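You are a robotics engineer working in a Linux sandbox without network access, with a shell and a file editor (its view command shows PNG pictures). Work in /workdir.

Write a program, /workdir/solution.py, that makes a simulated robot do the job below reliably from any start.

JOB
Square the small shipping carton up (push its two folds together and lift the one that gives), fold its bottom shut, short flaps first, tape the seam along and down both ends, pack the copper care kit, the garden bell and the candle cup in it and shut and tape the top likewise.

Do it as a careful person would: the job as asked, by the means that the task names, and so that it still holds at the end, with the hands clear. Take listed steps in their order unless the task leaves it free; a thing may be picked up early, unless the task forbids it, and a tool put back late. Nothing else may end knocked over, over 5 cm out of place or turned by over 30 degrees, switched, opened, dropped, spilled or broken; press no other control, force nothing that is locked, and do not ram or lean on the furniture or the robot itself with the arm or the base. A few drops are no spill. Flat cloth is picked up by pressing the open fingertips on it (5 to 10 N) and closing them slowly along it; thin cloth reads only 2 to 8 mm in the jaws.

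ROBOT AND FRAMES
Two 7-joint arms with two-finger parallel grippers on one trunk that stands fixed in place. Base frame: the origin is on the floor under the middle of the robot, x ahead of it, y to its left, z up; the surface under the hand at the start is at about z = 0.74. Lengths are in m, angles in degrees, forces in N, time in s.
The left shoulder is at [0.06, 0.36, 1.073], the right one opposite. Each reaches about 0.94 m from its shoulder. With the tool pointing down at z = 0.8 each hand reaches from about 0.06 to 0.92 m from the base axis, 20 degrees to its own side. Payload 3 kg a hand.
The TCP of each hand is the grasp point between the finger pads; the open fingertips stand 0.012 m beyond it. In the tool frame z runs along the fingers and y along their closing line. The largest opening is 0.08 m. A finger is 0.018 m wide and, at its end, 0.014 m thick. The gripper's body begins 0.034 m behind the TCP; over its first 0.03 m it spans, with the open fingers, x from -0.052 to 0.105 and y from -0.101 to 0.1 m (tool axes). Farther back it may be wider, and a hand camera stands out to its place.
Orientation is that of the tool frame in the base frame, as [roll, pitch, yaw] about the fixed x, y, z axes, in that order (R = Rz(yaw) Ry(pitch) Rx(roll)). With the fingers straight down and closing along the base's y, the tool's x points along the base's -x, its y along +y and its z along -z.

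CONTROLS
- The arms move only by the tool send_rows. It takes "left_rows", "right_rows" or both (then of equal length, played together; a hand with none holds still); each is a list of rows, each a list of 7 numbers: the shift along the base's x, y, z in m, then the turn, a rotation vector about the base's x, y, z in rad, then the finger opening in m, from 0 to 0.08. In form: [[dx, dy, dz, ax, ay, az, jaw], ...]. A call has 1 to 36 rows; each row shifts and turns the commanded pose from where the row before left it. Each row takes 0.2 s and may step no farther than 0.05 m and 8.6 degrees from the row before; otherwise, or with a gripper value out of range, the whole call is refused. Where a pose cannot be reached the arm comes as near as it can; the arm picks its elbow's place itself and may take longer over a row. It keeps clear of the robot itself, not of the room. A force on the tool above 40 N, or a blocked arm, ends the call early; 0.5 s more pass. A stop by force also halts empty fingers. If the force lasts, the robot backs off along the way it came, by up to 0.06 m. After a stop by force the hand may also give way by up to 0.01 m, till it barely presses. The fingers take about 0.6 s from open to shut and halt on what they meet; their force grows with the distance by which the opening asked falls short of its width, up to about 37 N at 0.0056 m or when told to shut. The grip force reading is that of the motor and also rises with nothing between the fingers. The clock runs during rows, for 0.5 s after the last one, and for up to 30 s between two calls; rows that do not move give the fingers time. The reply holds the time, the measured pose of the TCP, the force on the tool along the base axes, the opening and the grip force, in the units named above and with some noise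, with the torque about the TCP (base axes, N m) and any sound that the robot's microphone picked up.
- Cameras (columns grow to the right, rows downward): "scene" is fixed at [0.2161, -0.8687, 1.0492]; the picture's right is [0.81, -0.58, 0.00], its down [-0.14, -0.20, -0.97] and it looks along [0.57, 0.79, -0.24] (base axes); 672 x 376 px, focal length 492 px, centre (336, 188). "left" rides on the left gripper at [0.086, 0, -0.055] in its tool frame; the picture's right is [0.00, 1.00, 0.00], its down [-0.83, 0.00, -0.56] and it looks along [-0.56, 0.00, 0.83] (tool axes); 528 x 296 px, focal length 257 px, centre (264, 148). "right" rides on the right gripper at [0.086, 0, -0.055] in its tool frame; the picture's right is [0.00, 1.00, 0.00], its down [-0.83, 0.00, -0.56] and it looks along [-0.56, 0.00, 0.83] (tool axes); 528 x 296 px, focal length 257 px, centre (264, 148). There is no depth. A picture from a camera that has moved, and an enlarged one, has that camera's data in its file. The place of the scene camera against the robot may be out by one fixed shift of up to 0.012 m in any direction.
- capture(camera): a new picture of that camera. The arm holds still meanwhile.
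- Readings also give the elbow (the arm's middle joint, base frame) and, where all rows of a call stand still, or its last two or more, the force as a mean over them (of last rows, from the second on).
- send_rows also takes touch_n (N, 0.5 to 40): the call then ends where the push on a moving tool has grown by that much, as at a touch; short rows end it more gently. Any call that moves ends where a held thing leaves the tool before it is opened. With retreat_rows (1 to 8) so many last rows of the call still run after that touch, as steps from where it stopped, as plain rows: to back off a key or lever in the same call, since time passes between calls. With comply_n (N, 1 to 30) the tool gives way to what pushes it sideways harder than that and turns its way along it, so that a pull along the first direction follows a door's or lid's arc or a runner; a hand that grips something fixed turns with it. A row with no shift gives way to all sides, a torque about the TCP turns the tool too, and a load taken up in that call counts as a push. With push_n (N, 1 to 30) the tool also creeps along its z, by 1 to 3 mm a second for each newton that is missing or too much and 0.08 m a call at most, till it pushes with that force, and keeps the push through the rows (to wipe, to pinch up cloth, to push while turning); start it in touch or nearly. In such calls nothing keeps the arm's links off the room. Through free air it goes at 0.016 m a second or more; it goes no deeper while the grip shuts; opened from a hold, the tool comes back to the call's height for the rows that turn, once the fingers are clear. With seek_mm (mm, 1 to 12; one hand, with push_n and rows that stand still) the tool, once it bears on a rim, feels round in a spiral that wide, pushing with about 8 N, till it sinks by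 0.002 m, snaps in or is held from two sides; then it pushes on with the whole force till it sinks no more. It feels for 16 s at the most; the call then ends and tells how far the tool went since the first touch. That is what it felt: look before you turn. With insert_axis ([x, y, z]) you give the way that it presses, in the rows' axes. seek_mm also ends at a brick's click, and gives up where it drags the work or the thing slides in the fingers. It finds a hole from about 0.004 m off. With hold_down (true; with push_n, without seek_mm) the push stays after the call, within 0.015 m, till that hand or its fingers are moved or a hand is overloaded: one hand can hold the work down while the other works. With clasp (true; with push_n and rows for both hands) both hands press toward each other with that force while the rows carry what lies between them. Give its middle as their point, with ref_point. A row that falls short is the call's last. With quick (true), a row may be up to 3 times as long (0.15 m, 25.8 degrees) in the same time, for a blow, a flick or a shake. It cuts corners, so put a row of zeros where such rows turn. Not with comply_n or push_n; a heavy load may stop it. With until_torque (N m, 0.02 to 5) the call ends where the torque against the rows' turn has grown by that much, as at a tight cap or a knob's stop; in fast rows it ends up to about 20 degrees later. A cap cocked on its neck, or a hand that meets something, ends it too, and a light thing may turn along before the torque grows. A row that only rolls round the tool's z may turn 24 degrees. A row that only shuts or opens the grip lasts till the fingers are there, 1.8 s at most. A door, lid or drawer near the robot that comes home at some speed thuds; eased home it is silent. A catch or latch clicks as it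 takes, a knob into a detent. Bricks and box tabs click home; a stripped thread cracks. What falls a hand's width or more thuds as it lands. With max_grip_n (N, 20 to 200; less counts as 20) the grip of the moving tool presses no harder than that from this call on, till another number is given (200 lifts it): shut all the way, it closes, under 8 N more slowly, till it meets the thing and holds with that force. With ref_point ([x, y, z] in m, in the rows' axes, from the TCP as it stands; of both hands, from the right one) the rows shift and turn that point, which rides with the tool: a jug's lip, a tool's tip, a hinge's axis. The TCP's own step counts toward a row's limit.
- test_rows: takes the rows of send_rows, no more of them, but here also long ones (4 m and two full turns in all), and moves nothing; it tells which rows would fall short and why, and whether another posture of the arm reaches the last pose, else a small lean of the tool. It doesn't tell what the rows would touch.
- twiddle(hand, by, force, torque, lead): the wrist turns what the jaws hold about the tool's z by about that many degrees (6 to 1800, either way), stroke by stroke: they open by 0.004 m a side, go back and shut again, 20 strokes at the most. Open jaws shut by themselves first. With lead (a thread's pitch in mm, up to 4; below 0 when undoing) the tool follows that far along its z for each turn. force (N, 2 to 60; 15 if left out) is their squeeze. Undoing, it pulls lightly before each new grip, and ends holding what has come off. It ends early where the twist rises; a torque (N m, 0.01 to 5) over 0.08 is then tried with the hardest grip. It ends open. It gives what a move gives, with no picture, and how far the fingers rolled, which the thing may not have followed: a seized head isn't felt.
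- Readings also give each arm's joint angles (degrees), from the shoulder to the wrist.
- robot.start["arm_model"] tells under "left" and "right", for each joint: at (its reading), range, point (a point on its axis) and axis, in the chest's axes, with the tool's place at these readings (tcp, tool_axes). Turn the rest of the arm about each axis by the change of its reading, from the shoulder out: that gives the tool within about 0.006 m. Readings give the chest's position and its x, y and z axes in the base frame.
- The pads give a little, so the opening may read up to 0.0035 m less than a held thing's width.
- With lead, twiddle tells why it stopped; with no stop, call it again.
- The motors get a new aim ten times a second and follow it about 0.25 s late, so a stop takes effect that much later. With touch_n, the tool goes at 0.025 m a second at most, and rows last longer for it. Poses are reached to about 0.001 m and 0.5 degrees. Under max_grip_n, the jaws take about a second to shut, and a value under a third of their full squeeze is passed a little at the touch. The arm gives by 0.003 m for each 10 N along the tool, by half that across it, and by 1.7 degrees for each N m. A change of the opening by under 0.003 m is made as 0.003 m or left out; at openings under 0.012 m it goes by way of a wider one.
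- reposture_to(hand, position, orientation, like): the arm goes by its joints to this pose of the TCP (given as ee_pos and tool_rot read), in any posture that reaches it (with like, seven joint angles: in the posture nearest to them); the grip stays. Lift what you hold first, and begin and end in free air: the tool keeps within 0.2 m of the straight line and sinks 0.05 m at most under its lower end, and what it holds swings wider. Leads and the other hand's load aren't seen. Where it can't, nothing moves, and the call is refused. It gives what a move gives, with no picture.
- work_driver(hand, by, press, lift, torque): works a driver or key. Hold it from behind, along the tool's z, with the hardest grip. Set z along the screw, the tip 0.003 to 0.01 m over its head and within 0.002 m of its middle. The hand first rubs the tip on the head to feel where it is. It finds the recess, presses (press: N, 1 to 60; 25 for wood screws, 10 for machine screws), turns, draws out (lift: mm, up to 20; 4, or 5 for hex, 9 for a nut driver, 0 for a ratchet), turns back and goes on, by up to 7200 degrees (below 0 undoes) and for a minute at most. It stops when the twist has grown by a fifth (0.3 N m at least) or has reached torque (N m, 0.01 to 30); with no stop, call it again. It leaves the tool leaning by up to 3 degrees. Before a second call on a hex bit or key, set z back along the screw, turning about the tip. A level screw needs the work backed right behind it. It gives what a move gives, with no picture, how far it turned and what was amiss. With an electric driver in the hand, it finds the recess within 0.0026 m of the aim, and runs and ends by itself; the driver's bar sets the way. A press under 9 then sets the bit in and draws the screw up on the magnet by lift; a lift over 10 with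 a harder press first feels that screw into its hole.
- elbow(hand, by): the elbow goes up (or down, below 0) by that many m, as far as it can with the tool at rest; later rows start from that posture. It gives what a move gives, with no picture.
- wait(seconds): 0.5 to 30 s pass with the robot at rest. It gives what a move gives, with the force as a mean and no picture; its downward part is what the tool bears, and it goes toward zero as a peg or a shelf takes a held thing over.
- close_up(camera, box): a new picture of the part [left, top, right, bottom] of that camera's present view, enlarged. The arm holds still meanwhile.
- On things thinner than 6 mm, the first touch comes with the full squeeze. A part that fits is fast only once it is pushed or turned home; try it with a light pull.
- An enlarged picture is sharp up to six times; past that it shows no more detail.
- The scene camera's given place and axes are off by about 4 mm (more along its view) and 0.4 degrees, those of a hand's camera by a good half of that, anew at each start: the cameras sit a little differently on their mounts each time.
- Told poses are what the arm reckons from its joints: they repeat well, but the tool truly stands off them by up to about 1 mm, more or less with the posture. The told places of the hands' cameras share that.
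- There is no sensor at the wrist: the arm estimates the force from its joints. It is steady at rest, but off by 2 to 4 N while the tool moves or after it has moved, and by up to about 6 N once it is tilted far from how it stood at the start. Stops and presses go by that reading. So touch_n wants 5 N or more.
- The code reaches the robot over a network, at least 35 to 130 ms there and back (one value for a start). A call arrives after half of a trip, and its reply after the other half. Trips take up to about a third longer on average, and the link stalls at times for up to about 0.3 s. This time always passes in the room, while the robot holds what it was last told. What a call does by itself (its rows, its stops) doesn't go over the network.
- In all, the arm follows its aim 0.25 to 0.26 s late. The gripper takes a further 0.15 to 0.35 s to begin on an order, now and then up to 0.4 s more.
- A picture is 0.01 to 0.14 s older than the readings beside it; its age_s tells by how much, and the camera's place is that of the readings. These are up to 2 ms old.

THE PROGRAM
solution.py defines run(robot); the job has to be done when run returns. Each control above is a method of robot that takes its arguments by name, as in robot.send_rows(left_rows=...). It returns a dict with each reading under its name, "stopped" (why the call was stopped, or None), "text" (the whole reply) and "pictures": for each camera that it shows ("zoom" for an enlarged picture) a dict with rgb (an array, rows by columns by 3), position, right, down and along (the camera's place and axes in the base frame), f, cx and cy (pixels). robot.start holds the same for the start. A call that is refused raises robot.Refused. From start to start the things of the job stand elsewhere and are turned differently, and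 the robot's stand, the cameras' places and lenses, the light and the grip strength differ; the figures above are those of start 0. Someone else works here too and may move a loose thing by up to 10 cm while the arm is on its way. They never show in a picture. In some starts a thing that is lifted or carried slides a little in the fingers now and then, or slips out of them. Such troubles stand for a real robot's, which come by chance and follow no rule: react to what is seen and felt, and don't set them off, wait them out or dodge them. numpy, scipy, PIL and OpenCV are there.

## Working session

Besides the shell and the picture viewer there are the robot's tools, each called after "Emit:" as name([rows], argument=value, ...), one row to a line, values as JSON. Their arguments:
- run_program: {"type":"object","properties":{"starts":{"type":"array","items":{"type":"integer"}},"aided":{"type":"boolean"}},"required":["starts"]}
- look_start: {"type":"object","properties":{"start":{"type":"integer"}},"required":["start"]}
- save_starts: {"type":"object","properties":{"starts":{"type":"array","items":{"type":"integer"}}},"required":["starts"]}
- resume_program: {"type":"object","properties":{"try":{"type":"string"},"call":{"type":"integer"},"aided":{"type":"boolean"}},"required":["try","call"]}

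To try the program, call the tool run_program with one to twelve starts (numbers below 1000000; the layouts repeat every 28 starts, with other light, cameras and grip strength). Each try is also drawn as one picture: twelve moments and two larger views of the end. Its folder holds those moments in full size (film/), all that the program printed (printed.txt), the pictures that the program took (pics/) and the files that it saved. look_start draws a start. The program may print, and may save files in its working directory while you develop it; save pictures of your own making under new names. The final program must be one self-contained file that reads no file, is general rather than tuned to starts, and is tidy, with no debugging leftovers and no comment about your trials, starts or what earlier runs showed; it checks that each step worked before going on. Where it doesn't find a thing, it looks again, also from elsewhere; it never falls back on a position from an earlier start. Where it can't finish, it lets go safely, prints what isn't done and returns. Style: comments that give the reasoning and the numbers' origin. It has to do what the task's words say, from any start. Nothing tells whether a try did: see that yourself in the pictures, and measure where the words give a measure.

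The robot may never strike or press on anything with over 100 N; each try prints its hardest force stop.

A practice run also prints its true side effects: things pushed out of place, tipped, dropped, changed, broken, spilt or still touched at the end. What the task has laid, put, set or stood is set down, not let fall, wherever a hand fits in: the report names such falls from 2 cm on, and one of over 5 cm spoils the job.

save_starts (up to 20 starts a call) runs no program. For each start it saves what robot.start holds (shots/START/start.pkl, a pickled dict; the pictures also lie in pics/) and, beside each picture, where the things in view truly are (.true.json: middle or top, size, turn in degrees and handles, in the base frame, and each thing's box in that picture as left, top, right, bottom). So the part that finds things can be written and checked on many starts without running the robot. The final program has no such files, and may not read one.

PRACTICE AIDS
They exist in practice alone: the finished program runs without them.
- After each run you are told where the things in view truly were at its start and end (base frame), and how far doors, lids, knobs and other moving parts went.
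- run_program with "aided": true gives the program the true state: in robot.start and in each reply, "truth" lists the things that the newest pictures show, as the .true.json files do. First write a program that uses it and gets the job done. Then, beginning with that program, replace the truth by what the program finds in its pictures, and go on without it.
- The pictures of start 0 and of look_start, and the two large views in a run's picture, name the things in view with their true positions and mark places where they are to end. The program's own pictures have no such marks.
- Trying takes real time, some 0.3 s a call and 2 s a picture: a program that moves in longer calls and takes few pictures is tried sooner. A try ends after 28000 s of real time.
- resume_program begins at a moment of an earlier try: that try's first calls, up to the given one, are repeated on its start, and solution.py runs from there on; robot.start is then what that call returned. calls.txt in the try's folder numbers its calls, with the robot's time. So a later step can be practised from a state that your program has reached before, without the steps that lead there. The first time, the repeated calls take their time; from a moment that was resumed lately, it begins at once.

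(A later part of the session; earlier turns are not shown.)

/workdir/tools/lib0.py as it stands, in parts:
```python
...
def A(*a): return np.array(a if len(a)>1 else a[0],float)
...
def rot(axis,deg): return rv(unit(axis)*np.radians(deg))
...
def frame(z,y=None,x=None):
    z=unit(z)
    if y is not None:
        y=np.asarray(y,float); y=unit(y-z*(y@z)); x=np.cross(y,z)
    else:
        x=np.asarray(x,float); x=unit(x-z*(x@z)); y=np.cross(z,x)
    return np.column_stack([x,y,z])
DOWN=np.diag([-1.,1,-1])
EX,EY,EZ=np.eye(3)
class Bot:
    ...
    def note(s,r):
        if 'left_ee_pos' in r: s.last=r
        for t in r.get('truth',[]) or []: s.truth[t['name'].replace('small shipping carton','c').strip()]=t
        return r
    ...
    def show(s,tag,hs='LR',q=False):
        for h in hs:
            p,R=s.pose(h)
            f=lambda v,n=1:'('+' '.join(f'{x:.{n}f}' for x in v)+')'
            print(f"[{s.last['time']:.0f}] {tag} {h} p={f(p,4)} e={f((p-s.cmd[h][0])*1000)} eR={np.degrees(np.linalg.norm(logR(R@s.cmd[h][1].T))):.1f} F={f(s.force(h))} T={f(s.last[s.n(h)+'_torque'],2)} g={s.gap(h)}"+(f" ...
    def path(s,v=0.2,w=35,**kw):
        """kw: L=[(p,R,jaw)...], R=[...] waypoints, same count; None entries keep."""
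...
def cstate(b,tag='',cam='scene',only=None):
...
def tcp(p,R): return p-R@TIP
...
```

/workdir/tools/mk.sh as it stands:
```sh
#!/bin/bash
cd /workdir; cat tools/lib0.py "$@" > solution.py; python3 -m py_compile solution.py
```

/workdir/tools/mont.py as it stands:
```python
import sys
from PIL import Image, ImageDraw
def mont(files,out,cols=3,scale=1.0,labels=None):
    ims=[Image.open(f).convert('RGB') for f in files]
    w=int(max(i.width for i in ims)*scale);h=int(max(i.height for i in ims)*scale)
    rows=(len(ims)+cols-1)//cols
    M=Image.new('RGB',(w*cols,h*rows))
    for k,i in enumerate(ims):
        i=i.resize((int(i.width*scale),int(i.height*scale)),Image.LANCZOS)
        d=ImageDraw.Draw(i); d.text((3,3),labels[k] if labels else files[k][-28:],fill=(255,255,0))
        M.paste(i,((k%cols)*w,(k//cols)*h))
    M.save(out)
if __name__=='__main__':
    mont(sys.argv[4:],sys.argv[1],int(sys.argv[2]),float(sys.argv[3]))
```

Emit:
resume_program(try="027_start20", call=51, aided=true)

```text
start 20: the program ran to its end; ended at 184 s after 25 calls; force stops 3, the hardest at 44 N; side effects: ship carton back bottom is still touched; ship carton front bottom is still touched; picture: runs/029_start20/film.png
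truly, at the start (base frame, m): small shipping carton middle [0.69, -0.075, 0.742], turned -90.0 degrees; copper care kit middle [0.715, 0.345, 0.756], turned 86.0 degrees; small shipping carton inside top [0.64, -0.075, 0.818], turned -90.0 degrees; garden bell middle [0.826, 0.197, 0.765], turned -48.0 degrees; candle cup middle [0.55, 0.226, 0.759], turned -122.0 degrees; small shipping carton back bottom flap middle [0.596, -0.225, 0.751], turned to 0.0 degrees (shut 90.0, open 0.0); small shipping carton right bottom flap middle [0.6, -0.26, 0.744], turned to -0.0 degrees (shut 90.0, open 0.0); small shipping carton front bottom flap middle [0.596, -0.075, 0.742], turned to 0.0 degrees (shut 90.0, open 0.0); small shipping carton back wall middle [0.69, -0.225, 0.751], turned to 178.0 degrees (shut 90.0, open 0.0); small shipping carton left bottom flap middle [0.6, -0.04, 0.748], turned to 0.0 degrees (shut 90.0, open 0.0); small shipping carton right wall middle [0.69, -0.26, 0.744], turned to 2.0 degrees (shut 90.0, open 0.0); small shipping carton left wall middle [0.69, -0.04, 0.748], turned to 2.0 degrees (shut 90.0, open 0.0); small shipping carton back top flap middle [0.784, -0.225, 0.751], turned to 0.0 degrees (shut 90.0, open 0.0); small shipping carton right top flap middle [0.78, -0.26, 0.744], turned to -0.0 degrees (shut 90.0, open 0.0); small shipping carton front top flap middle [0.784, -0.075, 0.742], turned to 0.0 degrees (shut 90.0, open 0.0); small shipping carton left top flap middle [0.78, -0.04, 0.748], turned to 0.0 degrees (shut 90.0, open 0.0)
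truly, at the end (base frame, m): small shipping carton middle [0.602, -0.1, 0.885], turned -89.0 degrees; copper care kit middle [0.715, 0.345, 0.756], turned 86.0 degrees; small shipping carton inside top [0.679, -0.098, 0.933], turned -89.0 degrees; garden bell middle [0.826, 0.197, 0.765], turned -48.0 degrees; candle cup middle [0.55, 0.226, 0.759], turned -122.0 degrees; small shipping carton right bottom flap middle [0.682, -0.174, 0.941], turned to 82.8 degrees (shut 90.0, open 0.0); small shipping carton left bottom flap middle [0.677, -0.026, 0.94], turned to 83.2 degrees (shut 90.0, open 0.0); small shipping carton right wall middle [0.681, -0.212, 0.884], turned to 88.7 degrees (shut 90.0, open 0.0); small shipping carton left wall middle [0.677, 0.012, 0.883], turned to 88.7 degrees (shut 90.0, open 0.0); small shipping carton back bottom flap middle [0.757, -0.1, 0.977], turned to -0.6 degrees (shut 90.0, open 0.0); small shipping carton front bottom flap middle [0.603, -0.1, 0.978], turned to -0.6 degrees (shut 90.0, open 0.0); small shipping carton back wall middle [0.756, -0.1, 0.883], turned to 91.3 degrees (shut 90.0, open 0.0); small shipping carton right top flap middle [0.68, -0.212, 0.794], turned to 0.0 degrees (shut 90.0, open 0.0); small shipping carton left top flap middle [0.676, 0.011, 0.793], turned to -0.0 degrees (shut 90.0, open 0.0); small shipping carton front top flap middle [0.602, -0.101, 0.791], turned to 1.4 degrees (shut 90.0, open 0.0); small shipping carton back top flap middle [0.755, -0.101, 0.789], turned to -0.7 degrees (shut 90.0, open 0.0)
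truly, parts that move: small shipping carton back bottom flap turns from 90 (shut) to 0 (open) degrees: 0 at the start, -0.7 to 0 on the way, -0.6 at the end; small shipping carton right bottom flap turns from 90 (shut) to 0 (open) degrees: -0 at the start, -0 to 138.2 on the way, 82.8 at the end; small shipping carton front bottom flap turns from 90 (shut) to 0 (open) degrees: 0 at the start, -0.6 to 0.3 on the way, -0.6 at the end; small shipping carton back wall turns from 90 (shut) to 0 (open) degrees: 178 at the start, 90 to 178 on the way, 91.3 at the end; small shipping carton left bottom flap turns from 90 (shut) to 0 (open) degrees: 0 at the start, 0 to 139.2 on the way, 83.2 at the end; small shipping carton right wall turns from 90 (shut) to 0 (open) degrees: 2 at the start, 2 to 90 on the way, 88.7 at the end; small shipping carton left wall turns from 90 (shut) to 0 (open) degrees: 2 at the start, 2 to 90 on the way, 88.7 at the end; small shipping carton back top flap turns from 90 (shut) to 0 (open) degrees: 0 at the start, -0.7 to 1.8 on the way, -0.7 at the end
[104] (10, 0.02, -0.018, 45) L p=(0.6806 -0.0072 0.9206) e=(0.6 0.7 0.8) eR=0.1 F=(-1.3 3.8 10.2) T=(-0.76 0.08 0.20) g=0.0599
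[104] (10, 0.02, -0.018, 45) R p=(0.6803 -0.1940 0.9208) e=(0.3 -1.9 1.0) eR=0.2 F=(1.9 0.1 11.6) T=(0.05 0.16 -0.20) g=0.0599
  <held> c=[0.603, -0.101, 0.871] yaw=-90.0 tilt=90 fbf=0.2 lbf=133.2 rbf=132.9 
  <rel> c=[0.602, -0.1, 0.903] yaw=-90.0 tilt=90 fbf=0.2 lbf=131.6 rbf=131.0 
[138] (30, 0.02, -0.018, 45) L p=(0.6808 -0.0067 0.9209) e=(0.8 1.2 1.1) eR=0.1 F=(-1.2 4.0 10.5) T=(-0.50 0.12 0.22) g=0.0599
[138] (30, 0.02, -0.018, 45) R p=(0.6804 -0.1933 0.9208) e=(0.4 -1.2 1.0) eR=0.2 F=(0.3 0.2 12.0) T=(-0.02 0.26 -0.23) g=0.0599
  <held> c=[0.603, -0.1, 0.871] yaw=-90.0 tilt=90 fbf=0.2 lbf=133.3 rbf=133.0 
  <rel> c=[0.603, -0.1, 0.904] yaw=-90.0 tilt=90 fbf=0.2 lbf=131.6 rbf=131.2 
[144] (1, 0.018, -0.026, 55) L p=(0.6841 -0.0046 0.9210) e=(4.1 3.9 9.0) eR=5.4 F=(0.5 9.0 17.9) T=(-3.63 0.59 -0.22) g=0.0599
[144] (1, 0.018, -0.026, 55) R p=(0.6832 -0.1964 0.9210) e=(3.2 -4.9 9.0) eR=6.4 F=(0.3 -7.3 23.3) T=(3.37 0.38 0.10) g=0.0599
  <held> c=[0.606, -0.101, 0.871] yaw=-90.0 tilt=90 fbf=0.3 lbf=139.2 rbf=138.2 
  <rel> c=[0.609, -0.103, 0.874] yaw=-89.0 tilt=87 fbf=-0.1 lbf=85.3 rbf=84.9 
STOPPED stopped in row 4 (left hand): the force on the tool passed its limit at 43 N (the readings
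[149] (1, 0.014, -0.03, 65) L p=(0.6872 0.0032 0.9407) e=(0.0 0.7 -0.1) eR=0.7 F=(-1.0 4.5 2.0) T=(-0.53 0.08 0.12) g=0.0599
[149] (1, 0.014, -0.03, 65) R p=(0.6858 -0.2067 0.9416) e=(-0.8 2.4 -1.1) eR=0.7 F=(0.2 0.0 0.9) T=(-0.01 -0.04 -0.32) g=0.0599
  <held> c=[0.611, -0.102, 0.872] yaw=-90.0 tilt=90 fbf=0.2 lbf=83.3 rbf=82.8 
STOPPED stopped in row 4 (right hand): the force on the tool passed its limit at 44 N (the reading
  <rel> c=[0.609, -0.101, 0.871] yaw=-90.0 tilt=90 fbf=0.2 lbf=84.5 rbf=82.9 
STOPPED stopped in row 4 (left hand): the force on the tool passed its limit at 42 N (the readings
[182] (30, 0.014, -0.03, 65) L p=(0.6886 0.0053 0.9402) e=(0.6 0.3 -0.1) eR=0.3 F=(-0.6 3.8 1.8) T=(-0.35 0.11 0.20) g=0.0599
[182] (30, 0.014, -0.03, 65) R p=(0.6861 -0.2073 0.9405) e=(0.7 -0.3 0.0) eR=0.3 F=(0.0 -0.4 1.4) T=(-0.07 -0.20 -0.36) g=0.0599
  <held> c=[0.609, -0.101, 0.871] yaw=-90.0 tilt=90 fbf=0.2 lbf=84.0 rbf=82.8 
  <rel> c=[0.602, -0.1, 0.884] yaw=-89.0 tilt=91 fbf=-0.6 lbf=83.2 rbf=82.8
```

```bash
cd /workdir; sed -n 55,66p runs/028_start20/calls.txt | tr '\n' ';'; cat > ex/e17.py <<'E'
def run(robot):
    b=Bot(robot); cstate(b,'0',only='bottom')
    C=(A(b.truth['c left wall']['centre'])+A(b.truth['c right wall']['centre']))/2; print(C)
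    zs=C[2]+0.0555; l=EY; s=EX
    def pose(h,i,u,tilt=45,jaw=0.06):
        sg=1 if h=='L' else -1
        R=rot(s,-sg*(90-tilt))@frame(-EZ,x=sg*l)
        p=A(C[0],C[1],zs+u)+l*sg*(0.075-i)
        return p-R@A(0.009,0,0.012),R,jaw
    def both(seq,**k): return b.path(**{h:[pose(h,*x) for x in seq] for h in 'LR'},**k)
    RA=rot(s,30)@frame(-EZ,x=l)
    def pa(y,u): return tcp(A(C[0],C[1]+y,zs+u),RA),RA,0.08
    b.path(R=[pa(0.025,0.1)],L=[pose('L',-0.04,0.04,10)]); b.show('pre',q=True)
    b.path(R=[pa(0.025,0.04)]); b.path(R=[pa(0.025,-0.006)],v=0.04); b.show('press','R'); cstate(b,'press',only='bottom')
    for i,u in ((0,0.035),(0.016,0.03)):
        b.path(L=[pose('L',i,u,10)],v=0.03); b.show((i,u)); cstate(b,(i,u),only='bottom')
    b.path(R=[pa(0.012,0.01),pa(0.0,0.1)],v=0.06); b.show('out'); cstate(b,'out',only='bottom')
    b.path(L=[pose('L',0.03,0.03,30),pose('L',0.05,0.003,45)],v=0.05); b.show('L90','L'); cstate(b,'L90',only='bottom')
    b.path(R=[pose('R',-0.04,0.13,90),pose('R',-0.03,0.05)]); b.show('preR','R',True)
    b.path(R=[pose('R',*x) for x in ((0.01,0.048),(0.025,0.04),(0.045,0.025),(0.05,0.003))],v=0.05); b.show('R90'); cstate(b,'R90',only='bottom')
    b.note(robot.wait(seconds=5))
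    both([(0.045,0.025),(0.02,0.05),(-0.02,0.12)],v=0.06); cstate(b,'rel')
    RS=rot(EY,-30)@DOWN
    def ps(x,u): return A(C[0]+x,C[1],zs+u)-RS@A(0.009,0,0.012),RS,0.08
    b.path(R=[(A(0.65,-0.45,1.1),DOWN)],L=[ps(-0.07,0.1)]); b.show('preS','L',True)
    b.path(L=[ps(-0.07,0.001)],v=0.05); b.show('S','L'); cstate(b,'S')
E
tools/mk.sh ex/e17.py
```

```text
55 95.9 s capture;56 97.7 s send_rows;57 99.7 s send_rows;58 101.1 s send_rows;59 102.3 s send_rows;60 106.5 s send_rows;61 107.7 s send_rows;62 108.7 s send_rows;63 108.8 s capture;64 112.8 s send_rows;65 114.4 s send_rows;66 114.5 s capture;
```

Emit:
resume_program(try="028_start20", call=63, aided=true)

```text
start 20: the program ran to its end; ended at 141 s after 22 calls; force stops 1, the hardest at 47 N; side effects: ship carton front bottom is still touched; picture: runs/030_start20/film.png
truly, at the start (base frame, m): small shipping carton middle [0.69, -0.075, 0.742], turned -90.0 degrees; copper care kit middle [0.715, 0.345, 0.756], turned 86.0 degrees; small shipping carton inside top [0.64, -0.075, 0.818], turned -90.0 degrees; garden bell middle [0.826, 0.197, 0.765], turned -48.0 degrees; candle cup middle [0.55, 0.226, 0.759], turned -122.0 degrees; small shipping carton back bottom flap middle [0.596, -0.225, 0.751], turned to 0.0 degrees (shut 90.0, open 0.0); small shipping carton right bottom flap middle [0.6, -0.26, 0.744], turned to -0.0 degrees (shut 90.0, open 0.0); small shipping carton front bottom flap middle [0.596, -0.075, 0.742], turned to 0.0 degrees (shut 90.0, open 0.0); small shipping carton back wall middle [0.69, -0.225, 0.751], turned to 178.0 degrees (shut 90.0, open 0.0); small shipping carton left bottom flap middle [0.6, -0.04, 0.748], turned to 0.0 degrees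 (shut 90.0, open 0.0); small shipping carton right wall middle [0.69, -0.26, 0.744], turned to 2.0 degrees (shut 90.0, open 0.0); small shipping carton left wall middle [0.69, -0.04, 0.748], turned to 2.0 degrees (shut 90.0, open 0.0); small shipping carton back top flap middle [0.784, -0.225, 0.751], turned to 0.0 degrees (shut 90.0, open 0.0); small shipping carton right top flap middle [0.78, -0.26, 0.744], turned to -0.0 degrees (shut 90.0, open 0.0); small shipping carton front top flap middle [0.784, -0.075, 0.742], turned to 0.0 degrees (shut 90.0, open 0.0); small shipping carton left top flap middle [0.78, -0.04, 0.748], turned to 0.0 degrees (shut 90.0, open 0.0)
truly, at the end (base frame, m): small shipping carton middle [0.659, -0.153, 0.871], turned -166.0 degrees; copper care kit middle [0.715, 0.345, 0.756], turned 86.0 degrees; small shipping carton inside top [0.678, -0.227, 0.921], turned -166.0 degrees; candle cup middle [0.55, 0.226, 0.759], turned -122.0 degrees; small shipping carton front bottom flap middle [0.659, -0.154, 0.965], turned to 1.8 degrees (shut 90.0, open 0.0); small shipping carton right bottom flap middle [0.6, -0.247, 0.94], turned to 63.4 degrees (shut 90.0, open 0.0); small shipping carton left bottom flap middle [0.75, -0.208, 0.939], turned to 65.8 degrees (shut 90.0, open 0.0); small shipping carton back bottom flap middle [0.692, -0.303, 0.965], turned to 0.0 degrees (shut 90.0, open 0.0); small shipping carton right wall middle [0.567, -0.255, 0.871], turned to 88.2 degrees (shut 90.0, open 0.0); small shipping carton left wall middle [0.784, -0.201, 0.871], turned to 88.2 degrees (shut 90.0, open 0.0); small shipping carton back wall middle [0.692, -0.303, 0.871], turned to 91.8 degrees (shut 90.0, open 0.0); small shipping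 carton front top flap middle [0.659, -0.152, 0.778], turned to -1.5 degrees (shut 90.0, open 0.0); small shipping carton right top flap middle [0.567, -0.255, 0.782], turned to 0.0 degrees (shut 90.0, open 0.0); small shipping carton back top flap middle [0.692, -0.302, 0.778], turned to 0.9 degrees (shut 90.0, open 0.0); red tape gun middle [0.724, -0.506, 0.769], turned 10.0 degrees; carton leaflet middle [1.029, -0.15, 0.873], turned -90.0 degrees
truly, parts that move: small shipping carton back bottom flap turns from 90 (shut) to 0 (open) degrees: 0 at the start, -0.1 to 0.1 on the way, 0 at the end; small shipping carton right bottom flap turns from 90 (shut) to 0 (open) degrees: -0 at the start, -0 to 93.4 on the way, 63.4 at the end; small shipping carton front bottom flap turns from 90 (shut) to 0 (open) degrees: 0 at the start, 0 to 9.7 on the way, 1.8 at the end; small shipping carton back wall turns from 90 (shut) to 0 (open) degrees: 178 at the start, 90.6 to 178 on the way, 91.8 at the end; small shipping carton left bottom flap turns from 90 (shut) to 0 (open) degrees: 0 at the start, 0 to 92.9 on the way, 65.8 at the end; small shipping carton right wall turns from 90 (shut) to 0 (open) degrees: 2 at the start, 2 to 89.4 on the way, 88.2 at the end; small shipping carton left wall turns from 90 (shut) to 0 (open) degrees: 2 at the start, 2 to 89.4 on the way, 88.2 at the end; small shipping carton back top flap turns from 90 (shut) to 0 (open) degrees: 0 at the start, 0 to 5.6 on the way, 0.9 at the end
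-0.2 -0.6 1.3) eR=0.2 F=(0.3 -0.1 5.4) T=(-0.24 -0.01 -0.23) g=0.0797
  <(0, 0.035)> c=[0.687, -0.044, 0.871] yaw=180.0 tilt=90 bbf=0.0 fbf=5.2 lbf=92.9 rbf=93.4 
[118] (0.016, 0.03) L p=(0.6838 -0.0482 0.9691) e=(0.3 3.0 1.7) eR=0.3 F=(1.1 8.7 5.8) T=(-0.39 0.54 0.19) g=0.0599
[118] (0.016, 0.03) R p=(0.6837 -0.0948 0.9369) e=(0.2 -1.1 1.5) eR=0.3 F=(0.7 -1.4 5.0) T=(-0.37 -0.15 -0.36) g=0.0799
  <(0.016, 0.03)> c=[0.687, -0.055, 0.871] yaw=180.0 tilt=90 bbf=0.0 fbf=9.7 lbf=92.6 rbf=93.2 
[121] out L p=(0.6832 -0.0501 0.9673) e=(-0.3 1.1 -0.1) eR=0.4 F=(0.8 3.3 1.0) T=(-0.30 0.40 0.15) g=0.0599
[121] out R p=(0.6836 -0.1187 1.0417) e=(0.1 0.0 0.3) eR=0.3 F=(1.0 1.1 0.5) T=(-0.11 -0.04 -0.38) g=0.0799
  <out> c=[0.687, -0.066, 0.871] yaw=-180.0 tilt=90 bbf=0.0 fbf=1.0 lbf=79.1 rbf=63.7 
[123] L90 L p=(0.6830 -0.0917 0.9443) e=(-0.5 1.7 -0.0) eR=0.5 F=(-0.8 4.5 1.5) T=(-0.57 0.19 0.39) g=0.0599
  <L90> c=[0.686, -0.108, 0.871] yaw=-180.0 tilt=90 bbf=0.0 fbf=1.2 lbf=67.5 rbf=63.5 
   NOTE right hand out of reach, approached as far as the arm can: row 9 (row 9: joint 7 at its end (1 is at the shoulder); short by 0.005 m and 8.0 degrees)
[127] preR R p=(0.6823 -0.1505 1.0501) e=(0.0 0.0 0.0) eR=0.0 F=(0.4 1.1 0.7) T=(-0.19 -0.05 -0.23) g=0.0599 q=(82 70 -98 107 95 90 119)
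   NOTE right hand out of reach, approached as far as the arm can: row 1 (row 1: joint 7 at its end (1 is at the shoulder); short by 0.003 m and 7.0 degrees)
[127] R90 L p=(0.6833 -0.0923 0.9442) e=(-0.2 1.1 -0.1) eR=0.4 F=(-1.7 4.2 0.9) T=(-0.51 0.09 0.05) g=0.0599
[127] R90 R p=(0.6818 -0.1506 1.0494) e=(0.0 0.0 0.0) eR=0.0 F=(1.2 2.2 1.1) T=(-0.24 0.03 -0.38) g=0.0599
  <R90> c=[0.686, -0.109, 0.871] yaw=-180.0 tilt=90 bbf=0.0 fbf=1.2 lbf=67.5 rbf=63.5 
   NOTE right hand out of reach, approached as far as the arm can: row 1 (row 1: joint 7 at its end (1 is at the shoulder); short by 0.004 m and 7.0 degrees)
  <rel> c=[0.686, -0.109, 0.871] yaw=-180.0 tilt=90 bbf=0.0 btf=1.8 bw=92.3 fbf=1.2 lbf=67.5 lw=87.7 rbf=63.5 rtf=0.0 rw=87.7 
[139] preS L p=(0.6167 -0.1194 1.0420) e=(1.4 1.1 0.6) eR=0.3 F=(-0.7 1.0 0.5) T=(0.12 -0.04 -0.19) g=0.0799 q=(79 31 -41 98 -2 36 47)
STOPPED stopped in row 7 (left hand): the force on the tool passed its limit at 47 N (the readings
[141] S L p=(0.6172 -0.1238 1.0143) e=(0.0 0.0 0.0) eR=0.0 F=(-1.7 2.7 5.3) T=(-0.40 0.16 -0.30) g=0.0799
  <S> c=[0.659, -0.153, 0.871] yaw=-166.0 tilt=90 bbf=0.0 btf=0.9 bw=91.7 fbf=1.7 lbf=65.8 lw=88.3 rbf=63.4 rtf=0.0 rw=88.3
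```

```bash
cd /workdir; d=$(ls -d runs/* | tail -1); python3 tools/mont.py v/a.png 3 0.7 $(ls $d/pics/*.png | tail -8 | sed -n '1p;3,8p' | sed 3d); grep -v '^\[' $d/printed.txt | head; tail -1 $d/calls.txt
```

```text
  <0> c=[0.687, -0.044, 0.871] yaw=180.0 tilt=90 bbf=0.1 fbf=0.2 lbf=65.8 rbf=63.6 
  <press> c=[0.687, -0.043, 0.871] yaw=180.0 tilt=90 bbf=0.0 fbf=-0.0 lbf=92.7 rbf=93.2 
  <(0, 0.035)> c=[0.687, -0.044, 0.871] yaw=180.0 tilt=90 bbf=0.0 fbf=5.2 lbf=92.9 rbf=93.4 
  <(0.016, 0.03)> c=[0.687, -0.055, 0.871] yaw=180.0 tilt=90 bbf=0.0 fbf=9.7 lbf=92.6 rbf=93.2 
  <out> c=[0.687, -0.066, 0.871] yaw=-180.0 tilt=90 bbf=0.0 fbf=1.0 lbf=79.1 rbf=63.7 
  <L90> c=[0.686, -0.108, 0.871] yaw=-180.0 tilt=90 bbf=0.0 fbf=1.2 lbf=67.5 rbf=63.5 
   NOTE right hand out of reach, approached as far as the arm can: row 9 (row 9: joint 7 at its end (1 is at the shoulder); short by 0.005 m and 8.0 degrees)
   NOTE right hand out of reach, approached as far as the arm can: row 1 (row 1: joint 7 at its end (1 is at the shoulder); short by 0.003 m and 7.0 degrees)
  <R90> c=[0.686, -0.109, 0.871] yaw=-180.0 tilt=90 bbf=0.0 fbf=1.2 lbf=67.5 rbf=63.5 
   NOTE right hand out of reach, approached as far as the arm can: row 1 (row 1: joint 7 at its end (1 is at the shoulder); short by 0.004 m and 7.0 degrees)
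85 140.9 s capture
```

View /workdir/v/a.png

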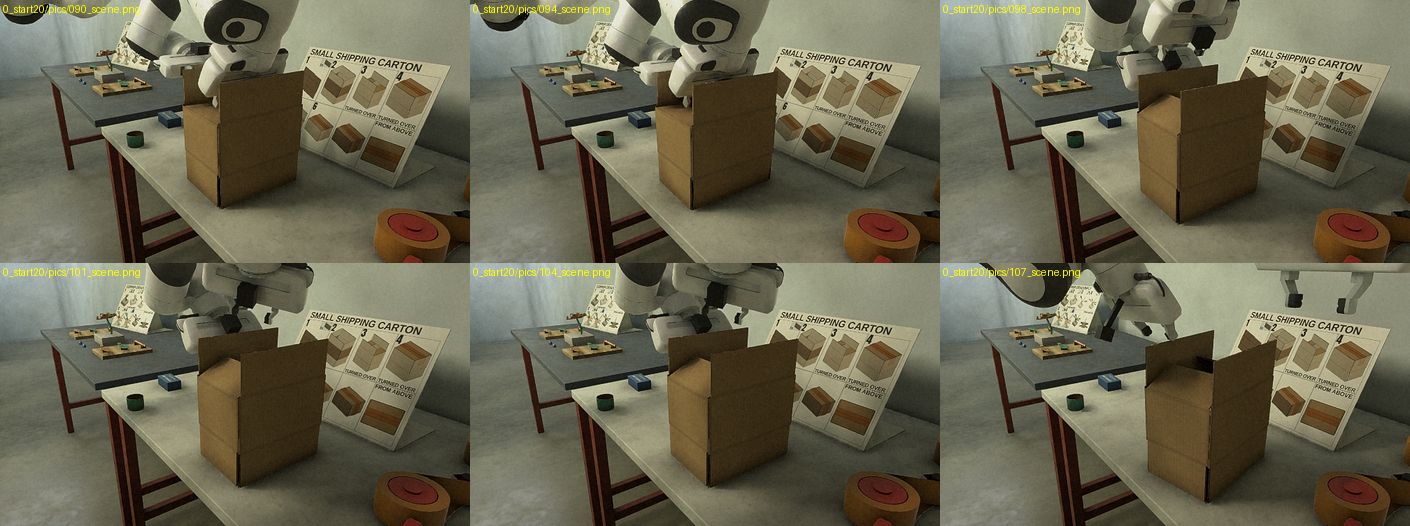

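```bash
cd /workdir; ls; ls ex tools runs | head -100; cat tools/lib0.py
```

```text
__pycache__
ex
pics
runs
shots
solution.py
start0
tools
v
ex:
e1.py
e10.py
e11.py
e12.py
e13.py
e14.py
e15.py
e16.py
e17.py
e2.py
e3.py
e4.py
e5.py
e6.py
e7.py
e8.py
e9.py

runs:
003_start0
004_start0
005_start0
006_start0
007_start0
008_start4
009_start19
010_start20
011_start20
012_start20
013_start20
014_start20
015_start20
016_start20
017_start20
018_start20
019_start20
020_start20
021_start20
022_start20
023_start20
024_start20
025_start20
026_start20
027_start20
028_start20
029_start20
030_start20

tools:
k1.py
k2.py
kin.py
last.sh
lib0.py
mk.sh
mont.py
pv.py
import numpy as np, time
from scipy.spatial.transform import Rotation as Rot
from PIL import Image
np.set_printoptions(precision=4,suppress=True,linewidth=160)
def A(*a): return np.array(a if len(a)>1 else a[0],float)
def unit(v): v=np.asarray(v,float); return v/np.linalg.norm(v)
def rv(v): return Rot.from_rotvec(v).as_matrix()
def rot(axis,deg): return rv(unit(axis)*np.radians(deg))
def logR(R): return Rot.from_matrix(R).as_rotvec()
def frame(z,y=None,x=None):
    z=unit(z)
    if y is not None:
        y=np.asarray(y,float); y=unit(y-z*(y@z)); x=np.cross(y,z)
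    else:
        x=np.asarray(x,float); x=unit(x-z*(x@z)); y=np.cross(z,x)
    return np.column_stack([x,y,z])
DOWN=np.diag([-1.,1,-1])
EX,EY,EZ=np.eye(3)
class Bot:
    def __init__(s,robot):
        s.r=robot; s.last=robot.start; s.cmd={}; s.jaw={}; s.truth={}
        s.note(robot.start)
        for h in 'LR': s.cmd[h]=s.pose(h); s.jaw[h]=s.gap(h)
    def n(s,h): return {'L':'left','R':'right'}[h]
    def note(s,r):
        if 'left_ee_pos' in r: s.last=r
        for t in r.get('truth',[]) or []: s.truth[t['name'].replace('small shipping carton','c').strip()]=t
        return r
    def pose(s,h): return A(s.last[s.n(h)+'_ee_pos']),Rot.from_euler('xyz',s.last[s.n(h)+'_tool_rot'],degrees=True).as_matrix()
    def gap(s,h): return s.last[s.n(h)+'_finger_gap']
    def force(s,h): return A(s.last[s.n(h)+'_ft_force'])
    def q(s,h): return A(s.last[s.n(h)+'_joint angles'])
    def show(s,tag,hs='LR',q=False):
        for h in hs:
            p,R=s.pose(h)
            f=lambda v,n=1:'('+' '.join(f'{x:.{n}f}' for x in v)+')'
            print(f"[{s.last['time']:.0f}] {tag} {h} p={f(p,4)} e={f((p-s.cmd[h][0])*1000)} eR={np.degrees(np.linalg.norm(logR(R@s.cmd[h][1].T))):.1f} F={f(s.force(h))} T={f(s.last[s.n(h)+'_torque'],2)} g={s.gap(h)}"+(f" q={f(s.q(h),0)}" if q else ''))
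    def path(s,v=0.2,w=35,**kw):
        """kw: L=[(p,R,jaw)...], R=[...] waypoints, same count; None entries keep."""
        way={h:kw.pop(h) for h in 'LR' if h in kw}
        cur={h:(s.cmd[h][0].copy(),s.cmd[h][1].copy(),s.jaw[h]) for h in way}
        seq={h:[] for h in way}
        for k in range(len(next(iter(way.values())))):
            tg={};n=1
            for h in way:
                t=list(way[h][k])+[None]*3
                tg[h]=tuple(cur[h][i] if t[i] is None else t[i] for i in range(3))
                n=max(n,np.ceil(np.linalg.norm(tg[h][0]-cur[h][0])/min(v*0.2,0.049)-1e-6),np.ceil(np.degrees(np.linalg.norm(logR(tg[h][1]@cur[h][1].T)))/min(w*0.2,8.4)-1e-6))
            n=int(n)
            for h in way:
                dp=(tg[h][0]-cur[h][0])/n; dr=logR(tg[h][1]@cur[h][1].T)/n
                for i in range(n): seq[h].append(list(dp)+list(dr)+[float(tg[h][2])])
                cur[h]=tg[h]
        N=len(next(iter(seq.values())))
        for i in range(0,N,36):
            r=s.note(s.r.send_rows(**{s.n(h)+'_rows':[[float(x) for x in row] for row in seq[h][i:i+36]] for h in way},**kw))
            for h in way:
                p,R=s.cmd[h]
                for row in seq[h][i:i+36]: p=p+row[:3]; R=rv(row[3:6])@R
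                s.cmd[h]=(p,R); s.jaw[h]=seq[h][i:i+36][-1][6]
            if r['stopped']:
                print('STOPPED',r['stopped'][:90])
                for h in way: s.cmd[h]=s.pose(h)
                return r
            extra=[l for l in r['text'].split('\n') if not l.startswith(('left_','right_','chest','time','left joints','right joints'))]
            extra=[l for l in extra if not l.startswith('stops so far')]
            if extra: print('   NOTE',' | '.join(extra))
            if 'commanded pose is now' in r['text'] or 'short' in r['text']:
                for h in way: s.cmd[h]=s.pose(h)
                return r
        return r
    def go(s,h,p=None,R=None,jaw=None,**kw): return s.path(**{h:[(None if p is None else A(p),R,jaw)]},**kw)
    def cap(s,cam):
        r=s.note(s.r.capture(camera=cam)); return r['pictures'][cam]
    def zoom(s,cam,box):
        r=s.note(s.r.close_up(camera=cam,box=[int(b) for b in box])); return r['pictures']['zoom']
    def repost(s,h,p,R,like=None):
        kw={} if like is None else {'like':[float(x) for x in like]}
        r=s.note(s.r.reposture_to(hand=s.n(h),position=[float(x) for x in p],orientation=[float(x) for x in Rot.from_matrix(R).as_euler('xyz',degrees=True)],**kw))
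        s.cmd[h]=(A(p),R); return r
def proj(pic,P):
    d=np.asarray(P,float)-A(pic['position'])
    z=d@A(pic['along'])
    return np.stack([pic['cx']+pic['f']*(d@A(pic['right']))/z,pic['cy']+pic['f']*(d@A(pic['down']))/z],-1)
CAMP=A(0.086,0,-0.055); CAMZ=unit([-0.5625,0,0.8268])
def campose(eye,target,right):
    """tool pose that puts hand camera at eye looking at target"""
    C=frame(A(target)-A(eye),y=right)      # x = up
    Ct=frame(CAMZ,y=[0,1,0])
    R=C@Ct.T
    return A(eye)-R@CAMP,R
def cstate(b,tag='',cam='scene',only=None):
    b.truth={}
    if cam: b.cap(cam)
    T=b.truth; c=T.get('c')
    s=f"  <{tag}> "
    if c: s+=f"c={c['centre']} yaw={c['yaw']} tilt={c['tilt']} "
    for k,t in sorted(T.items()):
        if 'now' in t and (only is None or only in k): s+=''.join(w[0] for w in k.split()[1:])+f"={t['now']:.1f} "
    print(s)
def szoom(b,P,half=0.06):
    pic=b.r.start['pictures'].get('scene') or b.scene
    u=proj(pic,P); d=np.linalg.norm(A(P)-A(pic['position'])); w=pic['f']*half/d
    return b.zoom('scene',[max(0,u[0]-w*1.78),max(0,u[1]-w),min(672,u[0]+w*1.78),min(376,u[1]+w)])
def hzoom(b,h,P,z=3):
    p,R=b.pose(h); C=R@frame(CAMZ,y=[0,1,0])
    pic=dict(position=p+R@CAMP,along=C[:,2],right=C[:,1],down=-C[:,0],f=257,cx=264,cy=148)
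    u=np.clip(proj(pic,P),[264/z,148/z],[528-264/z,296-148/z])
    return b.zoom(b.n(h),[u[0]-264/z,u[1]-148/z,u[0]+264/z,u[1]+148/z])
def pick_gun(b,du=0.035):
    for k in range(3):
        b.go('R',A(0.65,-0.5,0.98),DOWN,0.05); b.cap('right')
        t=b.truth['red tape gun']; H=A(t['handles'][0]); u=unit(A(t['centre'])-H); u=rot(EZ,-np.degrees(np.arctan2(18,94)))@u
        G=frame(EZ,x=u); R=G@DOWN; p=H+u*du
        b.path(R=[(p+EZ*0.08,R),(p,)],v=0.15); b.go('R',jaw=0.0)
        r=b.go('R',p+EZ*0.12,v=0.06)
        if b.gap('R')>0.015: return p,R
    raise Exception('no gun')
ROLLER=A(0.2368,-0.0324,0)
def grip(phi=26,du=0.04,w=-0.005):
    return A(du,0,w),frame(A(np.sin(np.radians(phi)),0,-np.cos(np.radians(phi))),x=EX)
def gunG(t,th):
    "gun axes: travel along -t, nose tilted th toward +t"
    return frame(np.cross(t,EZ),x=t*np.sin(np.radians(th))-EZ*np.cos(np.radians(th)))
def gtool(G,roller,g): return roller+G@(g[0]-ROLLER),G@g[1]
def gunrep(b,g,tag='',cam='right'):
    if cam: b.truth.pop('red tape gun',None); b.cap(cam)
    t=b.truth.get('red tape gun')
    if not t: print('gun unseen'); return
    p,R=b.pose('R'); G=R@g[1].T; o=p-G@g[0]
    print(' gun',tag,'H',(G.T@(A(t['handles'][0])-o)*1000).round(1),'C',(G.T@(A(t['centre'])-o)*1000).round(1),t.get('yaw'),t.get('tilt'),'gap',b.gap('R'),b.last['right_grip_force'])
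def pick2(b,g):
    b.go('R',A(0.65,-0.5,0.98),DOWN,0.05); b.cap('right')
    t=b.truth['red tape gun']; H=A(t['handles'][0]); u=unit(A(t['centre'])-H); u=rot(EZ,-np.degrees(np.arctan2(18,94)))@u
    G=frame(EZ,x=u); R=G@g[1]; p=H+G@g[0]
    q=b.q('R'); b.go('R',R=rot(EZ,-90)@DOWN,w=42); 
    if b.q('R')[6]>q[6]: b.go('R',R=DOWN,w=42); b.go('R',R=rot(EZ,90)@DOWN,w=42)
    b.go('R',p+EZ*0.1,R,w=42); b.show('pre','R',True)
    b.go('R',p+EZ*0.01,v=0.15); b.go('R',p,v=0.03); b.show('at','R'); b.go('R',jaw=0.0); b.show('shut','R'); gunrep(b,g,'shut')
    b.go('R',p+EZ*0.12,v=0.06); gunrep(b,g,'up')
    return p,R
def cframe(b):
    c=A(b.truth['c']['centre']); c[2]=0.74; yaw=b.truth['c']['yaw']
    a=rot(EZ,yaw+90)@EX; l=np.cross(EZ,a)
    return (lambda x,y,z: c+a*x+l*y+EZ*z),a,l
TIP=A(-0.009,0,0.012)
def tcp(p,R): return p-R@TIP
def square(b):
    P,a,l=cframe(b)
    RL=rot(a,-5)@frame(-EZ,x=l); RR=rot(a,5)@frame(-EZ,x=-l)
    b.path(L=[(tcp(P(0,0.125,0.08),RL),RL,0.05)],R=[(tcp(P(0,-0.275,0.08),RR),RR,0.05)])
    b.path(L=[(tcp(P(0,0.115,0.0019),RL),RL)],R=[(tcp(P(0,-0.265,0.0098),RR),RR)],v=0.08)
    b.path(L=[(tcp(P(0,0.102,0.0019),RL),)],R=[(tcp(P(0,-0.252,0.0098),RR),)],v=0.02)
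    def C(th,pre=0,dz=0): t=np.radians(th); return P(0,-0.11-0.15*np.cos(t)+pre,0.0036+0.001+0.15*np.sin(t)+dz)
    b.path(L=[(tcp(P(0,0.102+k,0.0019),RL),) for k in (0,0,.004,.008,.012)],R=[(tcp(C(th,pre),RR),) for th,pre in ((5,.008),(10,.006),(15,.003),(20,.001),(30,0.0))],v=0.04)
    RL2=rot(a,-33)@frame(-EZ,x=l)
    b.go('L',P(0,0.121,0.0005)-RL2@A(0.009,0,0.012),RL2,v=0.03)
    return P,a,l,C,RR
```

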